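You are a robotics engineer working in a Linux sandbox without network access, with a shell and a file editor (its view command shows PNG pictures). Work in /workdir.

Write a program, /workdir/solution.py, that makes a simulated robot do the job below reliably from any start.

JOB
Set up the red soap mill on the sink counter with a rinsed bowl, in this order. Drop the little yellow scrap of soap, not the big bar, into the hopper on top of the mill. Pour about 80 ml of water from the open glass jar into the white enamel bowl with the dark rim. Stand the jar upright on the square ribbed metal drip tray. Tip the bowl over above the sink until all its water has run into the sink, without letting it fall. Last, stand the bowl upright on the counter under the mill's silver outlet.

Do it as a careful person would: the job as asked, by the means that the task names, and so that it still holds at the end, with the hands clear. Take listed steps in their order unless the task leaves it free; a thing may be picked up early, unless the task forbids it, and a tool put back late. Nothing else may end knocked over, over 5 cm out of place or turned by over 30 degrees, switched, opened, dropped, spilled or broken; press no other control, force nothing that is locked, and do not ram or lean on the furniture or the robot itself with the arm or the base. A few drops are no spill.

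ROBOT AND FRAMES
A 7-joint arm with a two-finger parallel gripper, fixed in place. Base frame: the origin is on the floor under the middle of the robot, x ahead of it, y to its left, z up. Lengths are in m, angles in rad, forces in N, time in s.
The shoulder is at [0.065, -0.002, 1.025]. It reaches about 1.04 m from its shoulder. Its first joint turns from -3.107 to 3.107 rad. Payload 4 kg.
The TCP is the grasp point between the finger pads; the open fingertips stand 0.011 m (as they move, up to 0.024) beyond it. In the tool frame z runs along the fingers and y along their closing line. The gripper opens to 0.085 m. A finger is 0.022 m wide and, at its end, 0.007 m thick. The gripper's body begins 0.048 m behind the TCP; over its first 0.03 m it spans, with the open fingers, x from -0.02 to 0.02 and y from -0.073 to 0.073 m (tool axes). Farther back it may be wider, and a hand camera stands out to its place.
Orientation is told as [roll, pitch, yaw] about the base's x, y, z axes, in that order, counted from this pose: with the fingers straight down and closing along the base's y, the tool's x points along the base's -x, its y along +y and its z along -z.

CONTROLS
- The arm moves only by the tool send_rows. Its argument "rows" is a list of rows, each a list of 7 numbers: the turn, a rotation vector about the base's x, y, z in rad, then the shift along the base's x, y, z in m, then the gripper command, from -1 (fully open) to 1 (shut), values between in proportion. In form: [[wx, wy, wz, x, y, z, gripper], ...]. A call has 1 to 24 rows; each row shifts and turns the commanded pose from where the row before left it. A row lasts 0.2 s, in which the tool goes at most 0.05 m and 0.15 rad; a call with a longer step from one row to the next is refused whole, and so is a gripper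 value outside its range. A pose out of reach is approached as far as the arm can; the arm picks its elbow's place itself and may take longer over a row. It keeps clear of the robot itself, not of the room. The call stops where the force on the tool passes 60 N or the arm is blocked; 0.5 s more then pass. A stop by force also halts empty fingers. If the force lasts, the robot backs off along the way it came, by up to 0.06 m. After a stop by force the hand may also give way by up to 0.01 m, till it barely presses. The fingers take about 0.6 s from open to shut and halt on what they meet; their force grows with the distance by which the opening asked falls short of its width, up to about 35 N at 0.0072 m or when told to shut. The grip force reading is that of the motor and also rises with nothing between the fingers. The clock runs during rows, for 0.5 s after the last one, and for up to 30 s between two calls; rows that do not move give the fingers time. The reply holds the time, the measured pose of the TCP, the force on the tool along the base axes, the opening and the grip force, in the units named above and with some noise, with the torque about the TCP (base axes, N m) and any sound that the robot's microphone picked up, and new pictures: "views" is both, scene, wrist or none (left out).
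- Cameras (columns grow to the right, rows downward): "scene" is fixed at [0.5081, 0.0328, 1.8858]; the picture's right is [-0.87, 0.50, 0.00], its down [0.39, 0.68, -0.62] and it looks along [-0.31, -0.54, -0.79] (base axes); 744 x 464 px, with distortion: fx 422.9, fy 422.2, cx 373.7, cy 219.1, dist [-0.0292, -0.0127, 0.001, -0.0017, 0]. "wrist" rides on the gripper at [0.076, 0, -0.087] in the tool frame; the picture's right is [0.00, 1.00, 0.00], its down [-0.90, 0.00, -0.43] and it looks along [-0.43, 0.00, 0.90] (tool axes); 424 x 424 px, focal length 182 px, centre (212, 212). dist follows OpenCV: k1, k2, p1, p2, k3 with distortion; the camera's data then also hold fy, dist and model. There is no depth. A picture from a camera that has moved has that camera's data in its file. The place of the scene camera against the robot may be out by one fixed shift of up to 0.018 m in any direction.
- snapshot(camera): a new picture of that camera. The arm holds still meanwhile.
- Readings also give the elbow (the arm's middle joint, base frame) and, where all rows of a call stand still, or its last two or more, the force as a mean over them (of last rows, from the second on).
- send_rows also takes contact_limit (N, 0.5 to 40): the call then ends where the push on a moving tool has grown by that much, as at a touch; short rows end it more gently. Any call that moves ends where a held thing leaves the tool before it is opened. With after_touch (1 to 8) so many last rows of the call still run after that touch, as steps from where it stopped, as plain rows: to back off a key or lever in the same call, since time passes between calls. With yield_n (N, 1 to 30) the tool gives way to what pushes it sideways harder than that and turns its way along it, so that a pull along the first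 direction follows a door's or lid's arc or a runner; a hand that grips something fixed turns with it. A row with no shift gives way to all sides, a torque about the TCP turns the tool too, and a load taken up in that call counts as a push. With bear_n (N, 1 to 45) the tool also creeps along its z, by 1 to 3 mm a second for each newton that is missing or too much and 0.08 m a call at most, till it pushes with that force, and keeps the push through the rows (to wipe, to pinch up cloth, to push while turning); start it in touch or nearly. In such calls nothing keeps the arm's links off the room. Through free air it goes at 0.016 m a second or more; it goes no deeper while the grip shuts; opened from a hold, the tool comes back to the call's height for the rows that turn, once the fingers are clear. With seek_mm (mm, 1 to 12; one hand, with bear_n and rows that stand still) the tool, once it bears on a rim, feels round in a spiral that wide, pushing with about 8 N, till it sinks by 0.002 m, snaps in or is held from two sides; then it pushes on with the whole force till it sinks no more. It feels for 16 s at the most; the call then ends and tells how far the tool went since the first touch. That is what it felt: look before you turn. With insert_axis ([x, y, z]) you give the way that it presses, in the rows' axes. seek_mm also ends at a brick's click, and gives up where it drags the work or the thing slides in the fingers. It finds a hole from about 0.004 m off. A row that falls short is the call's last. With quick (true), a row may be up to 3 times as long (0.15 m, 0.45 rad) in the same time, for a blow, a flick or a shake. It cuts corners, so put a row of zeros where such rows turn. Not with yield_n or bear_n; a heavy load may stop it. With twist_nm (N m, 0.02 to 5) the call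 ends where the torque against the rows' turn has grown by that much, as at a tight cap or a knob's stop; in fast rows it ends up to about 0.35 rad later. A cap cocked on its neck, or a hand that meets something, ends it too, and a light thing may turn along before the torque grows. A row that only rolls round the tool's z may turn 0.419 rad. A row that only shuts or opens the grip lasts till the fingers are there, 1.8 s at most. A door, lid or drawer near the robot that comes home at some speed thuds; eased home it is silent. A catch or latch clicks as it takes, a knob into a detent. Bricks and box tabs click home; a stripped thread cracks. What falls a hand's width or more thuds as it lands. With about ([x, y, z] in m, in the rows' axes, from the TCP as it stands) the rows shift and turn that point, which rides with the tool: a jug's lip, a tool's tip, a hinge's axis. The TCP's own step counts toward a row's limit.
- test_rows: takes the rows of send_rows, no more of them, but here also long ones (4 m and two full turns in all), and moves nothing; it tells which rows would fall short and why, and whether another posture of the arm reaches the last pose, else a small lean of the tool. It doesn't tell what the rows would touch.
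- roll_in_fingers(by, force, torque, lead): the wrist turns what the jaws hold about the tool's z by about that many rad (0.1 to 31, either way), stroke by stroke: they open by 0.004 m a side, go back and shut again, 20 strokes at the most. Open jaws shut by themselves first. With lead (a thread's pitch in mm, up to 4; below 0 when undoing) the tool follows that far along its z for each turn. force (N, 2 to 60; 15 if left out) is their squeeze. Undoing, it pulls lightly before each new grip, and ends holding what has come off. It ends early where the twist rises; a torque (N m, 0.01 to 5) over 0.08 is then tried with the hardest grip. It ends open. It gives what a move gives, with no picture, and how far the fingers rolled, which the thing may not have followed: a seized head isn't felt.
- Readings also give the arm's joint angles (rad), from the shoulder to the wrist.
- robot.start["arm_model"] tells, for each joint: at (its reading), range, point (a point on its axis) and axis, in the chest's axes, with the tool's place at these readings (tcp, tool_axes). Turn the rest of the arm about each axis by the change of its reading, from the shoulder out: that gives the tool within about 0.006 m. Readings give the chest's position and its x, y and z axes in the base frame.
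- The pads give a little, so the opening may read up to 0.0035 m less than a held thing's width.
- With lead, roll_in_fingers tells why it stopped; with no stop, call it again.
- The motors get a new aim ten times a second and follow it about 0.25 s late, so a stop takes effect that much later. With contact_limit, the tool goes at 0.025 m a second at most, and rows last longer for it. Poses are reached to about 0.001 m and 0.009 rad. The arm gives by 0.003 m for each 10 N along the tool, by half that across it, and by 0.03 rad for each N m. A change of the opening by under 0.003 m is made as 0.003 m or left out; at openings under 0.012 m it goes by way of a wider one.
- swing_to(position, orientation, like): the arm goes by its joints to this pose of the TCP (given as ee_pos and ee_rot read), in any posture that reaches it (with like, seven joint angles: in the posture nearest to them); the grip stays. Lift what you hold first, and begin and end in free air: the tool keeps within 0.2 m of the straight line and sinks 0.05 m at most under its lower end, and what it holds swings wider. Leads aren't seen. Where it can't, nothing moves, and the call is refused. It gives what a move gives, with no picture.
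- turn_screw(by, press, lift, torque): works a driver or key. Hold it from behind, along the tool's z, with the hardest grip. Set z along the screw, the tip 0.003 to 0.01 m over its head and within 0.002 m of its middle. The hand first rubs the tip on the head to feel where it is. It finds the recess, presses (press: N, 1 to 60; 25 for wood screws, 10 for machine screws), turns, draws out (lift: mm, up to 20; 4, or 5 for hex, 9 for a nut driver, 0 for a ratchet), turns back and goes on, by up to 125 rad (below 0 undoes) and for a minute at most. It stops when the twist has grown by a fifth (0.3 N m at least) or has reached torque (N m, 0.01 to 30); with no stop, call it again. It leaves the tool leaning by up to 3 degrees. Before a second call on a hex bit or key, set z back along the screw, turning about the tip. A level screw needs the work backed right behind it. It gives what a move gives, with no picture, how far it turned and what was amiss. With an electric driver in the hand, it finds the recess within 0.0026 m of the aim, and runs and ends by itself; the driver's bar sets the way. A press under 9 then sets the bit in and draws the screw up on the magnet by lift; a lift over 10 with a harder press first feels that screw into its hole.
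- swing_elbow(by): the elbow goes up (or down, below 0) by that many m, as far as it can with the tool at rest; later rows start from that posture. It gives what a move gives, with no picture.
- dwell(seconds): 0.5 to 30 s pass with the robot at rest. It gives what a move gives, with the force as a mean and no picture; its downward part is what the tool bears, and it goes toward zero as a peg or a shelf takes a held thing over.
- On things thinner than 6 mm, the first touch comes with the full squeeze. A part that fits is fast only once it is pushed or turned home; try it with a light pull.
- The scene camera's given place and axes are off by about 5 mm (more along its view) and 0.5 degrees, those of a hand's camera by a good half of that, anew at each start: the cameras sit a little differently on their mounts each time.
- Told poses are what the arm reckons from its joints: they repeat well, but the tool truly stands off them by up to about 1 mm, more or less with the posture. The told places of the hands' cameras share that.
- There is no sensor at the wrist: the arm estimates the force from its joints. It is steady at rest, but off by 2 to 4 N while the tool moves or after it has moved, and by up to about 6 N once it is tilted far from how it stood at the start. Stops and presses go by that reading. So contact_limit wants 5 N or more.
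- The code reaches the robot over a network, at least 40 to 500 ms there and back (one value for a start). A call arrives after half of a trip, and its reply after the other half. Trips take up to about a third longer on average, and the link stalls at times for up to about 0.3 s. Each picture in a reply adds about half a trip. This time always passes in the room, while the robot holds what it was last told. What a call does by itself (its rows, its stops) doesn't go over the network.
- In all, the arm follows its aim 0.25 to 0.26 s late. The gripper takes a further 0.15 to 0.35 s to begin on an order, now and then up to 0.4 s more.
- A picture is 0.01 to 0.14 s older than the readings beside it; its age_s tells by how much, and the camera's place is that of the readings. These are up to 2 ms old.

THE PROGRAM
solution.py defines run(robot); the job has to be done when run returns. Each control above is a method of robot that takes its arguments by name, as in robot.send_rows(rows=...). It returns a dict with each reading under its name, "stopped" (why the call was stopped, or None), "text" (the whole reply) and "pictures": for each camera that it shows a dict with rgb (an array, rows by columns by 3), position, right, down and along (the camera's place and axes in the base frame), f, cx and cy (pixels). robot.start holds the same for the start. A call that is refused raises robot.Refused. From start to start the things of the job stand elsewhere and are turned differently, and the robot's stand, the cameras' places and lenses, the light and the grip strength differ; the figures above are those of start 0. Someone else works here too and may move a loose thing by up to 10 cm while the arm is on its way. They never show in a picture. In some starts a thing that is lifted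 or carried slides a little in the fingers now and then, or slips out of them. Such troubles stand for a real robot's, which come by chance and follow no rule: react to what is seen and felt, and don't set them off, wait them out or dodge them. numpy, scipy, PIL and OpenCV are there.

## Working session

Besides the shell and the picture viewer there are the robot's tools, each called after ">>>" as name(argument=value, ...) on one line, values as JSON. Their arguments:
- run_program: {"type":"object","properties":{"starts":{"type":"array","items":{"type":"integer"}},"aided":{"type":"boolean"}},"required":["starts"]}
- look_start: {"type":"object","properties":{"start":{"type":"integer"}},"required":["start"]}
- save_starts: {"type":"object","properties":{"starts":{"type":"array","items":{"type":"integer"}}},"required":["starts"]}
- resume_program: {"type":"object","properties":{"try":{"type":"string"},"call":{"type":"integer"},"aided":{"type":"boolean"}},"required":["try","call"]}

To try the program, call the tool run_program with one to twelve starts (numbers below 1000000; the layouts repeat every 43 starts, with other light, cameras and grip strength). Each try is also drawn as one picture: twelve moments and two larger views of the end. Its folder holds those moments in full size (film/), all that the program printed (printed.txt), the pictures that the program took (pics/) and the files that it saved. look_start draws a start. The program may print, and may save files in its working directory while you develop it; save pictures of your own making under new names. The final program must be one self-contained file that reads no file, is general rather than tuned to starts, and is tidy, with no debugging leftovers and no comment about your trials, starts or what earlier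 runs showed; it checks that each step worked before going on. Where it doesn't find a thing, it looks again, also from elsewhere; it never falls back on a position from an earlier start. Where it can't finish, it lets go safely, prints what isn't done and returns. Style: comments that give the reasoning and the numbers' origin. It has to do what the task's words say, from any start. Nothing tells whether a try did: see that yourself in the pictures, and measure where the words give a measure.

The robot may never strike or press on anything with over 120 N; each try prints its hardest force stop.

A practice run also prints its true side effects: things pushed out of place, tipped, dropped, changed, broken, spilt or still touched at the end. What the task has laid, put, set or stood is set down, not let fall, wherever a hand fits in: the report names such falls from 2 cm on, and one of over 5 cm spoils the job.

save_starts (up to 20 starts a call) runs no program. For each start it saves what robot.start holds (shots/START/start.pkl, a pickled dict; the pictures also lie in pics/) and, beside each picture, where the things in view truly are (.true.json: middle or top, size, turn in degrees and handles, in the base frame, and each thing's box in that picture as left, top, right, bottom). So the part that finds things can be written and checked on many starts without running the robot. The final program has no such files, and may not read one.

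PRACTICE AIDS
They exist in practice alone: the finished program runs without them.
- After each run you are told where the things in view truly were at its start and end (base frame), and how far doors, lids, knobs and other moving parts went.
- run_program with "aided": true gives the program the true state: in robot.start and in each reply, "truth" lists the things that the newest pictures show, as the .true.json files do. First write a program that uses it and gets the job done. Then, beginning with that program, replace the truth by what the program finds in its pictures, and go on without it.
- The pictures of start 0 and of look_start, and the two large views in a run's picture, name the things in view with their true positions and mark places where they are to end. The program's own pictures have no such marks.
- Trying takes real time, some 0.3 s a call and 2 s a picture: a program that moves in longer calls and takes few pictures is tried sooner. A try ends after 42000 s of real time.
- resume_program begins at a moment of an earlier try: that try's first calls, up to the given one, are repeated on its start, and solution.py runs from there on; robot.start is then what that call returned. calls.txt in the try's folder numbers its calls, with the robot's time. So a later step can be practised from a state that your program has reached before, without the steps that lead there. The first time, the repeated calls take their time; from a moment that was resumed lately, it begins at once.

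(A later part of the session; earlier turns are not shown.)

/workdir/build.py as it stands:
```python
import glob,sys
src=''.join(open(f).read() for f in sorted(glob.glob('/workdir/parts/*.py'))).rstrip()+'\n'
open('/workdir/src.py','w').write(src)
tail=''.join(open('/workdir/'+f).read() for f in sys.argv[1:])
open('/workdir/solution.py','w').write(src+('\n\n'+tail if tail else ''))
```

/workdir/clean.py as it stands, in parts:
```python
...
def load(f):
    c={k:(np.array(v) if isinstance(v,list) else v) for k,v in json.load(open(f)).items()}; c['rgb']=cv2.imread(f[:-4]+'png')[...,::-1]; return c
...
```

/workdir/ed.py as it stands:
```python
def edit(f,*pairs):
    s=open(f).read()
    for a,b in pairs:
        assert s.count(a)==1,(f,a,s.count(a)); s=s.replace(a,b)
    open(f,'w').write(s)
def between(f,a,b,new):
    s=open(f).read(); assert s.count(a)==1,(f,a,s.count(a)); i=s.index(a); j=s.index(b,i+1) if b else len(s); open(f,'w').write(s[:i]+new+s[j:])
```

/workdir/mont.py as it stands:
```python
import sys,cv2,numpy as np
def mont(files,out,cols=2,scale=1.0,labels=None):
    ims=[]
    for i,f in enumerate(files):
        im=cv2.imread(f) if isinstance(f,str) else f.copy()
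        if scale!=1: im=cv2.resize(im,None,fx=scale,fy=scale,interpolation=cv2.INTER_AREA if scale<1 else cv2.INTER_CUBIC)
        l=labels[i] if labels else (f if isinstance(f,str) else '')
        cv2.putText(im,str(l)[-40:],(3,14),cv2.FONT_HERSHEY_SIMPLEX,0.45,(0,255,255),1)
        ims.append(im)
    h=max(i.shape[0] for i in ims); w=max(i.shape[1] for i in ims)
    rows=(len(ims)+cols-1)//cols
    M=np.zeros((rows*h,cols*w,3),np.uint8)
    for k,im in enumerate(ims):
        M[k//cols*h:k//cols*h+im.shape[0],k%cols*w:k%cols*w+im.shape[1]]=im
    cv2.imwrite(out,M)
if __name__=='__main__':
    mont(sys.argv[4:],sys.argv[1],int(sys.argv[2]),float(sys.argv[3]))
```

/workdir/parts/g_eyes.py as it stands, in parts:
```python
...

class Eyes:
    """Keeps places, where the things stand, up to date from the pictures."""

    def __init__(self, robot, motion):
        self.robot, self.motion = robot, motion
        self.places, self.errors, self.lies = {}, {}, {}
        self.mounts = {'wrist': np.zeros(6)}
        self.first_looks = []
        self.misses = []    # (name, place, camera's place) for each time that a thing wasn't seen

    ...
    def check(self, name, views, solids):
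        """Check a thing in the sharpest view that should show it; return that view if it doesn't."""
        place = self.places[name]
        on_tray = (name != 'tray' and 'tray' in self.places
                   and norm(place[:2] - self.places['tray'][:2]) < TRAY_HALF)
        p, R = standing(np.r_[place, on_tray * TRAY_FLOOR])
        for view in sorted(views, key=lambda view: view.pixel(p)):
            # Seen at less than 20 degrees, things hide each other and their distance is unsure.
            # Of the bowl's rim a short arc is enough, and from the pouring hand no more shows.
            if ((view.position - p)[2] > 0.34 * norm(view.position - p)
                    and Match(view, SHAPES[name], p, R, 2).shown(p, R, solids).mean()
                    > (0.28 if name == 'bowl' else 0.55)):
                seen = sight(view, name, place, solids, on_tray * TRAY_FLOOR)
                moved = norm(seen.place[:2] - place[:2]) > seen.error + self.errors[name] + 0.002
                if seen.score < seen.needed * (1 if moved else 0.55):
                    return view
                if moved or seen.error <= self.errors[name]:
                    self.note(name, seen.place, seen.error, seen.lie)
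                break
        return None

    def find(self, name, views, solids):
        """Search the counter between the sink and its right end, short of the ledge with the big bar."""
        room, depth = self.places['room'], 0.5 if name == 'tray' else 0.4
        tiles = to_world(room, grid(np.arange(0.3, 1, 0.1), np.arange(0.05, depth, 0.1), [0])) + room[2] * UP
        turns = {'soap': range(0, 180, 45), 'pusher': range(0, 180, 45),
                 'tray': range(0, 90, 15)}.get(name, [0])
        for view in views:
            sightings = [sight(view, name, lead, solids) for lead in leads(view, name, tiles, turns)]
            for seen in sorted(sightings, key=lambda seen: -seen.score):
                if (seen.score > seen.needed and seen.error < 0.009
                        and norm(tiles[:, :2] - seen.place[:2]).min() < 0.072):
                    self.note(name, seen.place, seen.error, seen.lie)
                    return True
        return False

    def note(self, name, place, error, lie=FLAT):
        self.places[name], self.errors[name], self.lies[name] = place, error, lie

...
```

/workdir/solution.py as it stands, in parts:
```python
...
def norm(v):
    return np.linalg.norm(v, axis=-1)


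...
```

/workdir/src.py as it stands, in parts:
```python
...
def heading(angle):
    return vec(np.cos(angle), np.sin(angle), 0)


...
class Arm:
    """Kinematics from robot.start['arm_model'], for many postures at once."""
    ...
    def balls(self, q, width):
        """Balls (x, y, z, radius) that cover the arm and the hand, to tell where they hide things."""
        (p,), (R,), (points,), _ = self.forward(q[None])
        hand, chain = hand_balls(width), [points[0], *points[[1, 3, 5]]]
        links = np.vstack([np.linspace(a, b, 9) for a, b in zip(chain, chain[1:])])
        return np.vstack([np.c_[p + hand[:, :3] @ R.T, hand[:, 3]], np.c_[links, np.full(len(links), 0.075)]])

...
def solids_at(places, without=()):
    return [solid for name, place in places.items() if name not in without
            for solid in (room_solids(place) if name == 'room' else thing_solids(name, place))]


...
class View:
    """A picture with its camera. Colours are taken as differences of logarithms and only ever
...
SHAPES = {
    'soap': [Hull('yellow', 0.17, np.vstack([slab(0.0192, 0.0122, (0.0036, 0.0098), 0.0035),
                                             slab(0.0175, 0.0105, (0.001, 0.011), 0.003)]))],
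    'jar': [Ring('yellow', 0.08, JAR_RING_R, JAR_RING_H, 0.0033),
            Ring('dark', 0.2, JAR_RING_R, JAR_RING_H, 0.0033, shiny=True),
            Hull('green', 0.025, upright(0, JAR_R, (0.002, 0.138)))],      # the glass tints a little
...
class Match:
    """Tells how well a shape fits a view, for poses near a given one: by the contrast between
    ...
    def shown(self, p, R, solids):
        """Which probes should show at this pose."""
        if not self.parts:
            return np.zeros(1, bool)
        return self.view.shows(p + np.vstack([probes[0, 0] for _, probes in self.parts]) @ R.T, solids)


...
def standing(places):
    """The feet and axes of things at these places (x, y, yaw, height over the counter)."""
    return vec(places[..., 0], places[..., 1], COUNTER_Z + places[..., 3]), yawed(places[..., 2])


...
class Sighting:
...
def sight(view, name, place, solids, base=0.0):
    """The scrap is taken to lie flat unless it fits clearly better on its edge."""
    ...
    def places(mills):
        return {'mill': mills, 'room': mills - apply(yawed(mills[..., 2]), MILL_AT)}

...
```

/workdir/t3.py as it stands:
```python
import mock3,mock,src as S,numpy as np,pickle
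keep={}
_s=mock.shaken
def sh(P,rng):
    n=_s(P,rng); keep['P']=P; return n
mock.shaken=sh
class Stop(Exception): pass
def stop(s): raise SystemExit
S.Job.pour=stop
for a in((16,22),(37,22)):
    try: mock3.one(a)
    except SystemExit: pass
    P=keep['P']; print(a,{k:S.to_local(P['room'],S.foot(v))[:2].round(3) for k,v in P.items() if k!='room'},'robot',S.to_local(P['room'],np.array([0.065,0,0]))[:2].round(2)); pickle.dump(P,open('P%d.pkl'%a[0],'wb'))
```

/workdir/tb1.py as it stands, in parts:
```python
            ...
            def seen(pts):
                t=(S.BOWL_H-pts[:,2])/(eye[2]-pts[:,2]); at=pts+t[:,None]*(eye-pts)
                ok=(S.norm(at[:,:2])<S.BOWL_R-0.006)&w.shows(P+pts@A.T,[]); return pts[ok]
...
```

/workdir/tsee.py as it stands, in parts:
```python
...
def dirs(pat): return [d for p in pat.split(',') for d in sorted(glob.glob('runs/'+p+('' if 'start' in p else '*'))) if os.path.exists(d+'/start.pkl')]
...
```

>>> run_program(starts=[154,155,140,148], aided=true)

```text
start 154: the program ran to its end; ended at 271 s after 161 calls; force stops 0; side effects: none; picture: runs/036_start154/film.png
truly, at the start (base frame, m): soap end middle [0.015, -0.613, 0.916], turned 130.0 degrees; soap mill hopper top [-0.014, -0.764, 1.086], turned -135.0 degrees; glass jar middle [0.194, -0.651, 0.996], turned 1.0 degrees; enamel bowl middle [0.243, -0.482, 0.94], turned 88.0 degrees; drip tray top [0.339, -0.735, 0.911], turned 135.0 degrees; sink bowl middle [0.613, -0.372, 0.752], turned -135.0 degrees; mill catch spot top [0.048, -0.701, 0.91], turned 135.0 degrees; sponge middle [0.727, 0.049, 0.926]; sponge middle [0.8, 0.121, 0.926]; kettle switch middle [0.895, -0.1, 0.948], turned to 0.0 degrees (shut 0.0, open 14.0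)
truly, at the end (base frame, m): soap mill hopper top [-0.014, -0.764, 1.086], turned -135.0 degrees; glass jar middle [0.34, -0.734, 1.0], turned 17.0 degrees; enamel bowl middle [0.048, -0.701, 0.94], turned 30.0 degrees; sink bowl middle [0.613, -0.372, 0.752], turned -135.0 degrees; mill catch spot top [0.048, -0.701, 0.91], turned 135.0 degrees; soap mill crank middle [-0.026, -0.776, 1.045], turned to -0.0 degrees (shut 0.0, open 360.0); soap mill pusher middle [0.106, -0.841, 0.951], turned -135.0 degrees; ribbed drip tray middle [0.339, -0.735, 0.916], turned 135.0 degrees; top wash counter drawer middle [0.048, -0.838, 0.787], slid to 0.0 (shut 0.0, open 0.475); iron water filter tap middle [0.346, -0.828, 1.229], turned to 0.0 degrees (shut 0.0, open 90.0); conditioner dispenser plunger middle [0.194, -0.986, 1.178], slid to -0.0 (shut 0.0, open 0.022); dosing cup middle [-0.127, -0.948, 0.948], turned -135.0 degrees; second wash counter drawer middle [0.048, -0.838, 0.641], slid to 0.0 (shut 0.0, open 0.475)
truly, parts that move: kettle switch turns from 0 (shut) to 14 (open) degrees: 0 at the start, 0 to 0 on the way, 0 at the end; tap spout turns from 0 (shut) to 60 (open) degrees: 0 at the start, 0 to 0 on the way, 0 at the end; tap lever turns from 0 (shut) to 40 (open) degrees: -0 at the start, -0 to -0 on the way, -0 at the end; iron water filter tap turns from 0 (shut) to 90 (open) degrees: 0 at the start, 0 to 0 on the way, 0 at the end; soap mill crank turns from 0 (shut) to 360 (open) degrees: -0 at the start, -0 to -0 on the way, -0 at the end; conditioner dispenser plunger slides from 0 (shut) to 22 (open) mm: -0 at the start, -0 to -0 on the way, -0 at the end; top wash counter drawer slides from 0 (shut) to 475 (open) mm: 0 at the start, 0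 to 0 on the way, 0 at the end; detergent dispenser plunger slides from 0 (shut) to 22 (open) mm: -0 at the start, -0 to -0 on the way, -0 at the end
forgot bowl at z 1.0121
  search from [ 0.08   -0.4742  1.088 ]
  search from [ 0.1479 -0.6872  1.1315]
  search from [-0.0941 -0.6138  1.0787]
  search from [ 0.2967 -0.5241  1.106 ]
found again, off by 0.0002541614415880439
Poured about 79 ml.
All steps are done.
calls 161 pictures 70 t 270.9 cpu 52

start 155: the program ran to its end; ended at 429 s after 222 calls; force stops 0; side effects: none; picture: runs/036_start155/film.png
truly, at the start (base frame, m): soap end middle [0.071, -0.496, 0.916], turned -39.0 degrees; soap mill hopper top [0.092, -0.658, 1.086], turned -135.0 degrees; glass jar middle [0.018, -0.566, 0.996], turned 121.0 degrees; enamel bowl middle [0.206, -0.588, 0.94], turned -61.0 degrees; drip tray top [0.396, -0.679, 0.911], turned 135.0 degrees; sink bowl middle [0.719, -0.266, 0.752], turned -135.0 degrees; mill catch spot top [0.154, -0.595, 0.91], turned 135.0 degrees; sponge middle [0.833, 0.155, 0.926]
truly, at the end (base frame, m): glass jar middle [0.395, -0.683, 1.0], turned -151.0 degrees; enamel bowl middle [0.154, -0.595, 0.94], turned -119.0 degrees; drip tray top [0.396, -0.679, 0.911], turned 135.0 degrees; sink bowl middle [0.719, -0.266, 0.752], turned -135.0 degrees; mill catch spot top [0.154, -0.595, 0.91], turned 135.0 degrees; soap mill crank middle [0.08, -0.67, 1.045], turned to -0.0 degrees (shut 0.0, open 360.0); soap mill pusher middle [0.212, -0.735, 0.951], turned -135.0 degrees; ribbed drip tray middle [0.396, -0.679, 0.916], turned 135.0 degrees; iron water filter tap middle [0.452, -0.722, 1.229], turned to 0.0 degrees (shut 0.0, open 90.0); conditioner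 dispenser plunger middle [0.301, -0.88, 1.178], slid to -0.0 (shut 0.0, open 0.022); laundry soap bar middle [0.608, -0.707, 0.927], turned -135.0 degrees
truly, parts that move: tap spout turns from 0 (shut) to 60 (open) degrees: 0 at the start, 0 to 0 on the way, 0 at the end; tap lever turns from 0 (shut) to 40 (open) degrees: -0 at the start, -0 to -0 on the way, -0 at the end; iron water filter tap turns from 0 (shut) to 90 (open) degrees: 0 at the start, 0 to 0 on the way, 0 at the end; conditioner dispenser plunger slides from 0 (shut) to 22 (open) mm: -0 at the start, -0 to -0 on the way, -0 at the end; detergent dispenser plunger slides from 0 (shut) to 22 (open) mm: -0 at the start, -0 to -0 on the way, -0 at the end; soap mill crank turns from 0 (shut) to 360 (open) degrees: -0 at the start, -0 to -0 on the way, -0 at the end; top wash counter drawer slides from 0 (shut) to 475 (open) mm: 0 at the start, 0 to 0 on the way, 0 at the end; second wash counter drawer slides from 0 (shut) to 475 (open) mm: 0 at the start, 0 to 0 on the way, 0 at the end
forgot jar at z 0.9512
  search from [ 0.2111 -0.4777  1.1646]
  search from [ 0.1874 -0.598   1.1641]
  search from [ 0.0075 -0.4519  1.0419]
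  search from [ 0.4141 -0.3558  1.1328]
found again, off by 0.005154736681833993
the soap scrap into the hopper: the fingers don't get to the soap
  REFUSED 118 swing_to p_soap>swing>swing>swing_along it found no way there; nothing moved [-1.52  0.48  1.05  1.09  1.52 -0.45  1.26] [-1.57  0.52  0.79  0.97  1.02  0.06  1.17]
Poured about 70 ml.
All steps are done.
calls 222 pictures 88 t 428.2 cpu 77

start 140: the program ran to its end; ended at 265 s after 158 calls; force stops 0; side effects: none; picture: runs/036_start140/film.png
truly, at the start (base frame, m): soap end middle [0.106, -0.512, 0.916], turned 130.0 degrees; soap mill hopper top [0.021, -0.728, 1.086], turned -135.0 degrees; glass jar middle [0.187, -0.687, 0.996], turned 99.0 degrees; enamel bowl middle [0.303, -0.515, 0.94], turned 110.0 degrees; drip tray top [0.371, -0.704, 0.911], turned 135.0 degrees; sink bowl middle [0.648, -0.337, 0.752], turned -135.0 degrees; mill catch spot top [0.083, -0.666, 0.91], turned 135.0 degrees; sponge middle [0.763, 0.084, 0.926]; sponge middle [0.835, 0.156, 0.926]
truly, at the end (base frame, m): soap mill hopper top [0.021, -0.728, 1.086], turned -135.0 degrees; glass jar middle [0.371, -0.708, 1.0], turned 145.0 degrees; enamel bowl middle [0.083, -0.667, 0.94], turned 71.0 degrees; sink bowl middle [0.648, -0.337, 0.752], turned -135.0 degrees; mill catch spot top [0.083, -0.666, 0.91], turned 135.0 degrees; soap mill crank middle [0.009, -0.74, 1.045], turned to 0.0 degrees (shut 0.0, open 360.0); soap mill pusher middle [0.141, -0.806, 0.951], turned -135.0 degrees; ribbed drip tray middle [0.371, -0.704, 0.916], turned 135.0 degrees; top wash counter drawer middle [0.083, -0.803, 0.787], slid to 0.0 (shut 0.0, open 0.475); iron water filter tap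 middle [0.381, -0.793, 1.229], turned to 0.0 degrees (shut 0.0, open 90.0); conditioner dispenser plunger middle [0.23, -0.951, 1.178], slid to -0.0 (shut 0.0, open 0.022); dosing cup middle [-0.095, -0.916, 0.948], turned -135.0 degrees; second wash counter drawer middle [0.083, -0.803, 0.641], slid to 0.0 (shut 0.0, open 0.475)
truly, parts that move: tap spout turns from 0 (shut) to 60 (open) degrees: 0 at the start, 0 to 0 on the way, 0 at the end; tap lever turns from 0 (shut) to 40 (open) degrees: -0 at the start, -0 to -0 on the way, -0 at the end; iron water filter tap turns from 0 (shut) to 90 (open) degrees: 0 at the start, 0 to 0 on the way, 0 at the end; soap mill crank turns from 0 (shut) to 360 (open) degrees: -0 at the start, -0 to -0 on the way, 0 at the end; conditioner dispenser plunger slides from 0 (shut) to 22 (open) mm: -0 at the start, -0 to -0 on the way, -0 at the end; top wash counter drawer slides from 0 (shut) to 475 (open) mm: 0 at the start, 0 to 0 on the way, 0 at the end; detergent dispenser plunger slides from 0 (shut) to 22 (open) mm: -0 at the start, -0 to -0 on the way, -0 at the end; second wash counter drawer slides from 0 (shut) to 475 (open) mm: 0 at the start, 0 to 0 on the way, 0 at the end
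forgot jar at z 0.9642
  search from [ 0.1671 -0.5293  1.1646]
  search from [ 0.0869 -0.6621  1.1658]
  search from [-0.0364 -0.5432  1.0781]
  search from [ 0.4113 -0.4176  1.2055]
found again, off by 0.0012402651249438389
Poured about 79 ml.
All steps are done.
calls 158 pictures 66 t 265.2 cpu 51

start 148: the program ran to its end; ended at 369 s after 179 calls; force stops 0; side effects: none; picture: runs/036_start148/film.png
truly, at the start (base frame, m): soap end middle [0.405, -0.421, 0.916], turned -76.0 degrees; soap mill hopper top [0.53, -0.5, 1.086], turned -90.0 degrees; glass jar middle [0.483, -0.24, 0.996], turned -112.0 degrees; enamel bowl middle [0.52, -0.106, 0.94], turned 70.0 degrees; drip tray top [0.705, -0.26, 0.911], turned -180.0 degrees; sink bowl middle [0.696, 0.22, 0.752], turned -90.0 degrees; mill catch spot top [0.53, -0.412, 0.91], turned -180.0 degrees
truly, at the end (base frame, m): soap end middle [0.528, -0.496, 1.092], turned 83.0 degrees; soap mill hopper top [0.53, -0.5, 1.086], turned -90.0 degrees; glass jar middle [0.708, -0.26, 1.0], turned -126.0 degrees; enamel bowl middle [0.53, -0.411, 0.94], turned 19.0 degrees; drip tray top [0.705, -0.26, 0.911], turned 180.0 degrees; sink bowl middle [0.696, 0.22, 0.752], turned -90.0 degrees; mill catch spot top [0.53, -0.412, 0.91], turned -180.0 degrees; soap mill crank middle [0.53, -0.517, 1.045], turned to -0.0 degrees (shut 0.0, open 360.0); soap mill pusher middle [0.67, -0.47, 0.951], turned -90.0 degrees; ribbed drip tray middle [0.705, -0.26, 0.916], turned 180.0 degrees; top wash counter drawer middle [0.627, -0.509, 0.787], slid to 0.0 (shut 0.0, open 0.475); iron water filter tap middle [0.83, -0.291, 1.229], turned to 0.0 degrees (shut 0.0, open 90.0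); conditioner dispenser plunger middle [0.835, -0.51, 1.178], slid to -0.0 (shut 0.0, open 0.022); laundry soap bar middle [0.875, -0.13, 0.927], turned -90.0 degrees; dosing cup middle [0.525, -0.74, 0.948], turned -90.0 degrees; second wash counter drawer middle [0.627, -0.509, 0.641], slid to 0.0 (shut 0.0, open 0.475)
truly, parts that move: iron water filter tap turns from 0 (shut) to 90 (open) degrees: 0 at the start, 0 to 0 on the way, 0 at the end; soap mill crank turns from 0 (shut) to 360 (open) degrees: -0 at the start, -0 to -0 on the way, -0 at the end; conditioner dispenser plunger slides from 0 (shut) to 22 (open) mm: -0 at the start, -0 to -0 on the way, -0 at the end; top wash counter drawer slides from 0 (shut) to 475 (open) mm: 0 at the start, 0 to 0 on the way, 0 at the end; second wash counter drawer slides from 0 (shut) to 475 (open) mm: 0 at the start, 0 to 0 on the way, 0 at the end; tap spout turns from 0 (shut) to 60 (open) degrees: 0 at the start, 0 to 0 on the way, 0 at the end; tap lever turns from 0 (shut) to 40 (open) degrees: -0 at the start, -0 to -0 on the way, -0 at the end; kettle switch turns from 0 (shut) to 14 (open) degrees: 0 at the start, 0 to 0 on the way, 0 at the end
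forgot jar at z 0.9648
  search from [ 0.5083 -0.2182  1.165 ]
  search from [ 0.563  -0.3868  1.1636]
  search from [ 0.3565 -0.3978  1.0781]
  search from [ 0.604  -0.0322  1.1326]
found again, off by 0.0007614654809084588
Poured about 82 ml.
All steps are done.
calls 179 pictures 70 t 367.8 cpu 57
```

```bash
cd /workdir && export OMP_NUM_THREADS=1 OPENBLAS_NUM_THREADS=1 && python3 build.py; cat > tlook.py <<'E'
import sys,glob,pickle,numpy as np,src as S
for d in sys.argv[1:]:
    V=[pickle.load(open(f,'rb')) for f in sorted(glob.glob(d+'/v*.pkl'))]; print(d)
    for i,(a,b) in enumerate(zip(V,V[1:])):
        ch=[]
        for n in('soap','jar','bowl','tray','pusher'):
            A,B=a['places'].get(n),b['places'].get(n)
            if (A is None)!=(B is None): ch.append('%s %s'%(n,'found e%.1f'%(1000*b['errors'][n]) if A is None else 'gone'))
            elif A is not None and S.norm(A[:2]-B[:2])>0.004: ch.append('%s moved %.1f (e %.1f>%.1f)'%(n,1000*S.norm(A[:2]-B[:2]),1000*a['errors'][n],1000*b['errors'][n]))
        if ch: print('  ',i,a['cam'],a['who'][9:70],ch)
E
python3 tlook.py runs/036_start155 runs/036_start148
sed -i 's/^S.Job.pour=stop/S.Job.recover=stop/' t3.py; python3 t3.py
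```

```text
runs/036_start155
   0 wrist find_things>survey>look>_look2>look>snapshot ['soap found e5.7', 'jar found e4.2', 'bowl found e2.3', 'tray found e4.2', 'pusher found e5.7']
   4 scene drop_soap>take>reach>look>_look2>look>snapshot ['tray moved 23.4 (e 4.2>14.1)']
   7 wrist drop_soap>take>reach>approach>look>_look2>look>snapshot ['jar gone']
   8 wrist drop_soap>take>reach>approach>look>_look2>look>snapshot ['tray moved 4.3 (e 14.1>14.1)']
   10 scene drop_soap>take>reach>approach>look>_look2>look>snapshot ['tray moved 5.7 (e 14.1>14.1)']
   12 scene drop_soap>take>reach>with_room>survey>look>_look2>look>snapsh ['tray moved 22.5 (e 14.1>5.7)']
   20 scene drop_soap>take>reach>with_room>survey>look>_look2>look>snapsh ['jar found e5.7']
   22 scene drop_soap>take>reach>look>_look2>look>snapshot ['jar moved 4.6 (e 5.7>5.7)', 'tray moved 26.9 (e 4.2>10.4)']
   25 wrist drop_soap>take>reach>approach>look>_look2>look>snapshot ['soap moved 71.5 (e 2.3>4.2)']
   29 scene recover>look>_look2>look>snapshot ['tray moved 25.0 (e 10.4>7.7)']
   34 wrist drop_soap>take>reach>with_room>take>reach>approach>look>_look ['jar gone']
   38 scene drop_soap>take>reach>with_room>set_down>carry>look>_look2>loo ['jar found e5.0']
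   45 wrist drop_soap>take>reach>approach>look>_look2>look>snapshot ['soap gone']
   55 wrist pour>take>reach>approach>look>_look2>look>snapshot ['jar gone']
   68 scene stand_jar>set_down>carry>look>_look2>look>snapshot ['jar found e5.0']
   75 wrist rinse_bowl>take>reach>approach>look>_look2>look>snapshot ['bowl gone']
   85 scene stand_bowl>set_down>carry>look>_look2>look>snapshot ['bowl found e5.0']
runs/036_start148
   0 wrist find_things>survey>look>_look2>look>snapshot ['soap found e4.2', 'jar found e1.7', 'bowl found e4.2', 'tray found e7.7', 'pusher found e5.7']
   5 wrist drop_soap>take>reach>approach>look>_look2>look>snapshot ['jar gone']
   22 scene drop_soap>take>reach>with_room>survey>look>_look2>look>snapsh ['jar found e3.1']
   27 wrist drop_soap>take>reach>approach>look>_look2>look>snapshot ['soap gone']
   37 wrist pour>take>reach>approach>look>_look2>look>snapshot ['jar gone']
   50 scene stand_jar>set_down>carry>look>_look2>look>snapshot ['jar found e5.0']
   57 wrist rinse_bowl>take>reach>approach>look>_look2>look>snapshot ['bowl gone']
   67 scene stand_bowl>set_down>carry>look>_look2>look>snapshot ['bowl found e5.0']
(16, 22) {'mill': array([0.72, 0.15]), 'pusher': array([0.69, 0.29]), 'bowl': array([0.43, 0.14]), 'tray': array([0.48, 0.34]), 'jar': array([0.89, 0.15])} robot [ 0.22 -0.26]
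(37, 22) {'mill': array([0.72, 0.15]), 'pusher': array([0.69, 0.29]), 'jar': array([0.68, 0.47]), 'bowl': array([0.44, 0.18]), 'tray': array([0.54, 0.38])} robot [ 0.17 -0.32]
```

```bash
cd /workdir && export OMP_NUM_THREADS=1 OPENBLAS_NUM_THREADS=1 && python3 tlook.py runs/01[2569]_* runs/022_* runs/034_* runs/036_* > tl.txt; python3 - <<'E'
import re
run=None
for l in open('tl.txt'):
    if not l.startswith(' '): run=l.strip()[5:]; continue
    for n,d,e0,e1 in re.findall(r"(\w+) moved ([\d.]+) \(e ([\d.]+)>([\d.]+)\)",l):
        if float(d)>8: print(run,l.split()[0],l.split()[2][:34],n,d,e0,e1)
E
grep -c "^runs" tl.txt; grep -n "def tray_stands" -A8 parts/d_steps.py
```

```text
1
250:def tray_stands(ways, arm, places, count):
251-    """As near the tray's middle as the filter's spout above it lets the camera come; 30 mm off
252-    the middle the foot is still 10 mm inside the rim."""
253-    ways = ways.fork(facing=EVERY_15, dx=[0, -0.028, 0.028], dy=[0, -0.028, 0.028])
254-    ways.spot = to_world(places['tray'], vec(ways.dx, ways.dy, COUNTER_Z + TRAY_FLOOR))
255-    ways.cost = ways.cost + 20 * np.hypot(ways.dx, ways.dy)
256-    return set_downs(ways, arm, places, 'jar', count, rest='tray')
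257-
258-Traceback (most recent call last):
  File "/workdir/tlook.py", line 8, in <module>
    if (A is None)!=(B is None): ch.append('%s %s'%(n,'found e%.1f'%(1000*b['errors'][n]) if A is None else 'gone'))
                                                                          ~^^^^^^^^^^
KeyError: 'errors'
```

```bash
cd /workdir && export OMP_NUM_THREADS=1 OPENBLAS_NUM_THREADS=1 && python3 tlook.py runs/01[569]_* runs/022_* runs/034_* runs/036_* > tl.txt; python3 - <<'E'
import re
run=None
for l in open('tl.txt'):
    if not l.startswith(' '): run=l.strip()[5:]; continue
    for n,d,e0,e1 in re.findall(r"(\w+) moved ([\d.]+) \(e ([\d.]+)>([\d.]+)\)",l):
        if float(d)>8: print(run,l.split()[0],l.split()[2][:34],n,d,e0,e1)
E
grep -c "^runs" tl.txt; grep -c "tray gone\|pusher gone" tl.txt
```

```text
015_start105 5 >take>pick>approach>_look2>look>lo soap 74.1 2.3 2.3
016_start119 6 >take>pick>approach>_look2>look>lo soap 57.8 2.3 2.3
019_start130 5 >take>reach>approach>_look2>look>l soap 52.5 4.2 7.7
019_start138 23 >reach>with_room>set_down>_look2>l jar 19.0 5.0 1.7
034_start135 6 ezed>drop_soap>take>reach>approach soap 71.9 3.1 3.1
034_start152 2 ezed>find_things>survey>look>look> jar 65.6 3.1 1.7
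034_start66 2 ezed>find_things>survey>look>look> jar 67.8 3.1 1.7
036_start155 4 drop_soap>take>reach>look>_look2>l tray 23.4 4.2 14.1
036_start155 12 drop_soap>take>reach>with_room>sur tray 22.5 14.1 5.7
036_start155 22 drop_soap>take>reach>look>_look2>l tray 26.9 4.2 10.4
036_start155 25 drop_soap>take>reach>approach>look soap 71.5 2.3 4.2
036_start155 29 recover>look>_look2>look>snapshot tray 25.0 10.4 7.7
46
0
```

```bash
cd /workdir && export OMP_NUM_THREADS=1 OPENBLAS_NUM_THREADS=1 && python3 - <<'E'
from ed import *
edit('parts/g_eyes.py',
("class Eyes:\n","VAGUE = 0.009       # a fit that could be this far off doesn't tell where a thing stands\n\n\nclass Eyes:\n"),
("                if moved or seen.error <= self.errors[name]:\n","                if seen.error < VAGUE and (moved or seen.error <= self.errors[name]):\n"),
("seen.score > seen.needed and seen.error < 0.009","seen.score > seen.needed and seen.error < VAGUE"))
E
python3 build.py; cat > tvague.py <<'E'
"""replay the logged looks with a thing truly elsewhere by 1-10 cm: is it noticed, with and without the rule on vague fits?"""
from tsee import *
import sys
from multiprocessing import Pool
class M: pass
def one(d):
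    st=pickle.load(open(d+'/start.pkl','rb')); arm=S.Arm(st); V=[pickle.load(open(f,'rb')) for f in sorted(glob.glob(d+'/v*.pkl'))]; out=[]; rng=np.random.default_rng(2)
    for i,v in enumerate(V[:-1]):
        if v['cam']!='wrist' or 'approach' not in v['who'] and 'reach' not in v['who'] and 'pick' not in v['who'] or v['held']: continue
        r=v['reading']; w=S.View(v,arm.balls(np.array(r['joint angles']),r['width']),v['mounts']['wrist']); P=dict(V[i+1]['places']); n=[k for k in('soap','jar','bowl') if k in P]
        if not n: continue
        n=min(n,key=lambda k:S.norm(P[k][:2]-np.array(r['ee_pos'])[:2])); solids=[s for s in S.solids_at(P,[n]) if s.name not in('counter','drawers','tray')]
        off=np.r_[rng.choice([0.01,0.015,0.02,0.03,0.06])*S.heading(rng.uniform(0,7))[:2],0]; res=[]
        for S.VAGUE in(1,0.009):
            e=S.Eyes(None,M()); e.places.update(P); e.note(n,P[n]+off,0.003); lost=e.check(n,[w],solids) is not None
            res.append(lost or S.norm(e.places[n][:2]-P[n][:2]-off[:2])>0.005)
        out.append((n,S.norm(off),*res))
    return out
if __name__=='__main__':
    with Pool(2) as p: rows=sum(p.map(one,dirs(sys.argv[1]),1),[])
    for n in('soap','jar','bowl'): print(n,[(o,len(x),*np.sum(x,0)) for o in(0.01,0.015,0.02,0.03,0.06) for x in [[r[2:] for r in rows if r[0]==n and abs(r[1]-o)<1e-6]]])
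E
python3 tvague.py 015,016,019,022,034,036 | sed 's/np.int64//g'; python3 - <<'E'
from tsee import *
class M: pass
d='runs/036_start155'; arm=S.Arm(pickle.load(open(d+'/start.pkl','rb')))
for i in(3,21):
    v=pickle.load(open(d+'/v%03d.pkl'%i,'rb')); r=v['reading']; w=S.View(v,arm.balls(np.array(r['joint angles']),r['width']),v['mounts']['wrist']); P=v['places']
    e=S.Eyes(None,M()); e.places.update(P); e.note('tray',P['tray'],v['errors']['tray'])
    print(v['cam'],e.check('tray',[w],[s for s in S.solids_at(P,['tray']) if s.name not in('counter','drawers')]),S.norm(e.places['tray']-P['tray']))
E
```

```text
soap [(0.01, 21, (19), (19)), (0.015, 60, (59), (59)), (0.02, 47, (45), (45)), (0.03, 10, (7), (7)), (0.06, 51, (51), (51))]
jar [(0.01, 53, (25), (25)), (0.015, 69, (53), (53)), (0.02, 40, (28), (28)), (0.03, 52, (24), (23)), (0.06, 52, (39), (39))]
bowl [(0.01, 19, (3), (3)), (0.015, 66, (60), (60)), (0.02, 57, (54), (54)), (0.03, 83, (53), (53)), (0.06, 12, (11), (11))]
wrist None 0.0
wrist None 0.0
```

```bash
cd /workdir && export OMP_NUM_THREADS=1 OPENBLAS_NUM_THREADS=1 && cat > tvague2.py <<'E'
from tsee import *
import sys
from multiprocessing import Pool
def one(d):
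    st=pickle.load(open(d+'/start.pkl','rb')); arm=S.Arm(st); V=[pickle.load(open(f,'rb')) for f in sorted(glob.glob(d+'/v*.pkl'))]; out=[]; rng=np.random.default_rng(sum(map(ord,d)))
    for i,v in enumerate(V[:-1]):
        if v['cam']!='wrist' or 'approach' not in v['who'] and 'reach' not in v['who'] and 'pick' not in v['who'] or v['held'] or 'check_hold' in v['who']: continue
        n='jar' if 'pour' in v['who'] else 'bowl' if 'rinse' in v['who'] else None; P=dict(V[i+1]['places'])
        if n not in v['places']: continue
        P[n]=v['places'][n]; r=v['reading']; w=S.View(v,arm.balls(np.array(r['joint angles']),r['width']),v['mounts']['wrist'])
        solids=[s for s in S.solids_at(P,[n]) if s.name not in('counter','drawers','tray')]
        for o in(0,0.02,0.04,0.07):
            pl=P[n]+np.r_[o*S.heading(rng.uniform(0,7))[:2],0]; p,R=S.standing(np.r_[pl,0]); sh=S.Match(w,S.SHAPES[n],p,R,2).shown(p,R,solids).mean()
            s=S.sight(w,n,pl,solids); moved=S.norm(s.place[:2]-pl[:2])>s.error+0.005
            out.append((n,o,(w.position-p)[2]>0.34*S.norm(w.position-p) and sh>(0.28 if n=='bowl' else 0.55),moved or s.score<0.55*s.needed,s.score,sh))
    return out
if __name__=='__main__':
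    with Pool(2) as p: rows=sum(p.map(one,dirs(sys.argv[1]),1),[])
    for n in('jar','bowl'):
        for o in(0,0.02,0.04,0.07):
            x=np.array([r[2:] for r in rows if r[:2]==(n,o)],float); y=x[x[:,0]>0]
            print(n,o,'n',len(x),'in view',len(y),'of those flagged',int(y[:,1].sum()),'scores',np.percentile(y[:,2],[0,2,10,50,90,100]).round(2),'unflagged',np.sort(y[y[:,1]==0,2]).round(2)[[0,-1]] if o and (y[:,1]==0).any() else '')
E
python3 tvague2.py 015,016,019,022,034,036
```

```text
jar 0 n 228 in view 228 of those flagged 1 scores [0.26 0.3  0.35 0.46 0.55 0.67] unflagged 
jar 0.02 n 228 in view 228 of those flagged 208 scores [0.07 0.11 0.16 0.42 0.54 0.67] unflagged [0.19 0.37]
jar 0.04 n 228 in view 224 of those flagged 207 scores [0.04 0.05 0.08 0.12 0.26 0.59] unflagged [0.18 0.31]
jar 0.07 n 228 in view 187 of those flagged 184 scores [-0.    0.01  0.03  0.08  0.15  0.44] unflagged [0.19 0.27]
bowl 0 n 61 in view 61 of those flagged 0 scores [0.75 0.75 0.77 0.88 0.99 1.  ] unflagged 
bowl 0.02 n 61 in view 61 of those flagged 61 scores [0.15 0.75 0.77 0.87 0.98 1.  ] unflagged 
bowl 0.04 n 61 in view 61 of those flagged 61 scores [0.01 0.02 0.04 0.1  0.76 0.99] unflagged 
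bowl 0.07 n 61 in view 59 of those flagged 59 scores [-0.    0.01  0.01  0.05  0.1   0.96] unflagged 
```

```bash
cd /workdir && python3 build.py && cp solution.py final_037.py && cp -r parts parts_bak_037 && md5sum solution.py && diff final_035.py solution.py; awk 'length>110' solution.py | wc -l; grep -nE "open\(|pickle|truth|_tb|start [0-9]|run [0-9]|TODO|debug" solution.py; python3 -m pyflakes solution.py 2>/dev/null; python3 -c "import solution"
```

```text
b98a6578d00491070c62c1c962cf4a95  solution.py
24a25
> PUSHER_H = 0.083
323,324c324,325
<     if name == 'unseen':    # where the things not yet found may stand; place is the room's
<         return [box(name, place, (0.25, 1.0), (0.02, 0.6), (z, z + JAR_H + 0.005))]
---
>     if name == 'unseen':    # where the things not yet found may stand: the room's place, their height
>         return [box(name, place[:3], (0.25, 1.0), (0.02, 0.6), (z, z + place[3] + 0.005))]
334c335
<                 rod(name, place, (0, 0, z), (0, 0, z + 0.083), 0.014)]
---
>                 rod(name, place, (0, 0, z), (0, 0, z + PUSHER_H), 0.014)]
395a397,400
>     def room_at(self, q, *hold):
>         p, R, points, _ = self.arm.forward(q)
>         return self.room(points, p, R, *hold)
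> 
566,569d570
<     def room_at(q):
<         p, R, points, _ = space.arm.forward(q)
<         return space.room(points, p, R, *hold)
< 
572c573
<     least = np.minimum(room_at(starts) - 0.004, space.least)
---
>     least = np.minimum(space.room_at(starts, *hold) - 0.004, space.least)
577c578
<         room = room_at(starts[i] + (ends - starts)[i] * step / steps[i, None])
---
>         room = space.room_at(starts[i] + (ends - starts)[i] * step / steps[i, None], *hold)
659,660c660,662
<     about, and from another place than the earlier ones."""
<     ways = Ways.one().fork(azimuth=EVERY_20, dip=np.radians([50, 65, 80]), far=[0.34, 0.42],
---
>     about, and from another place than the earlier ones. Two looks take in the whole counter; what
>     they don't show is hidden or too faint, so further ones are closer."""
>     ways = Ways.one().fork(azimuth=EVERY_20, dip=np.radians([50, 65, 80]), far=[0.28, 0.34, 0.42],
661a664
>     far = 0.38 if len(earlier) < 2 else 0.28
665c668
<     ways.cost = 0.5 * np.abs(ways.roll) + 1.5 * np.cos(ways.dip)
---
>     ways.cost = 0.5 * np.abs(ways.roll) + 1.5 * np.cos(ways.dip) + 15 * np.abs(ways.far - far)
667c670
<         ways.cost = ways.cost + 4 * np.exp(-(norm(camera - other) / 0.17) ** 2)
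---
>         ways.cost = ways.cost + 4 * np.exp(-(norm(camera - other) / (0.45 * far)) ** 2)
1159,1160c1162,1164
<     'bowl': [Ring('dark', 0.3, BOWL_R, BOWL_H + 0.0004, 0.004),
<              Ring('blue', 0.08, BOWL_R, BOWL_H + 0.0004, 0.004)],
---
>     # From afar the rim is two pixels wide, and a soft lens leaves it little contrast: small steps.
>     'bowl': [Ring('dark', 0.1, BOWL_R, BOWL_H + 0.0004, 0.004),
>              Ring('blue', 0.027, BOWL_R, BOWL_H + 0.0004, 0.004)],
1236c1240
< LOOKS = {'mill': (0.13, 0.05, 0.7), 'tray': (0.006, 0.1, 0.62), 'bowl': (BOWL_H, np.inf, 0.35),
---
> LOOKS = {'mill': (0.13, 0.05, 0.7), 'tray': (0.006, 0.1, 0.62), 'bowl': (BOWL_H, np.inf, 0.42),
1443a1448,1450
> VAGUE = 0.009       # a fit that could be this far off doesn't tell where a thing stands
> 
> 
1535c1542
<                 if moved or seen.error <= self.errors[name]:
---
>                 if seen.error < VAGUE and (moved or seen.error <= self.errors[name]):
1549c1556
<                 if (seen.score > seen.needed and seen.error < 0.009
---
>                 if (seen.score > seen.needed and seen.error < VAGUE
1631c1638
< THINGS = ('bowl', 'jar', 'tray', 'pusher', 'soap')
---
> HEIGHTS = {'bowl': BOWL_H, 'jar': JAR_H, 'tray': TRAY_H, 'pusher': PUSHER_H, 'soap': SOAP_SIZE[2]}
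1652c1659
<         self.wanted = list(THINGS)      # what stands on the counter and has to be kept track of
---
>         self.wanted = list(HEIGHTS)     # what stands on the counter and has to be kept track of
1708,1713c1715,1727
<         """Take the wrist camera to where it sees target, and return that place."""
<         places = dict(self.places)
<         if 'jar' in self.missing():
<             places['unseen'] = places['room']
<         ways = lookouts(self.arm, places, target, earlier)
<         return self.swing(ways, Space(self.arm, places, self.motion.width), 0.25).camera[0]
---
>         """Take the wrist camera to where it sees target, and return that place. The hand keeps above
>         the height of whatever is missing, and first goes straight up if it is lower."""
>         motion, places = self.motion, dict(self.places)
>         if self.missing():
>             places['unseen'] = np.r_[places['room'], max(HEIGHTS[name] for name in self.missing())]
>         space, known = (Space(self.arm, at, motion.width) for at in (places, self.places))
>         for _ in range(5):
>             if space.room_at(motion.q[None]) >= min(known.room_at(motion.q[None]), 0):
>                 break
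>             self.shift_view(0.05)
>         else:       # it can't: then it keeps clear of what is known
>             space = known
>         return self.swing(lookouts(self.arm, places, target, earlier), space, 0.25).camera[0]
0
```

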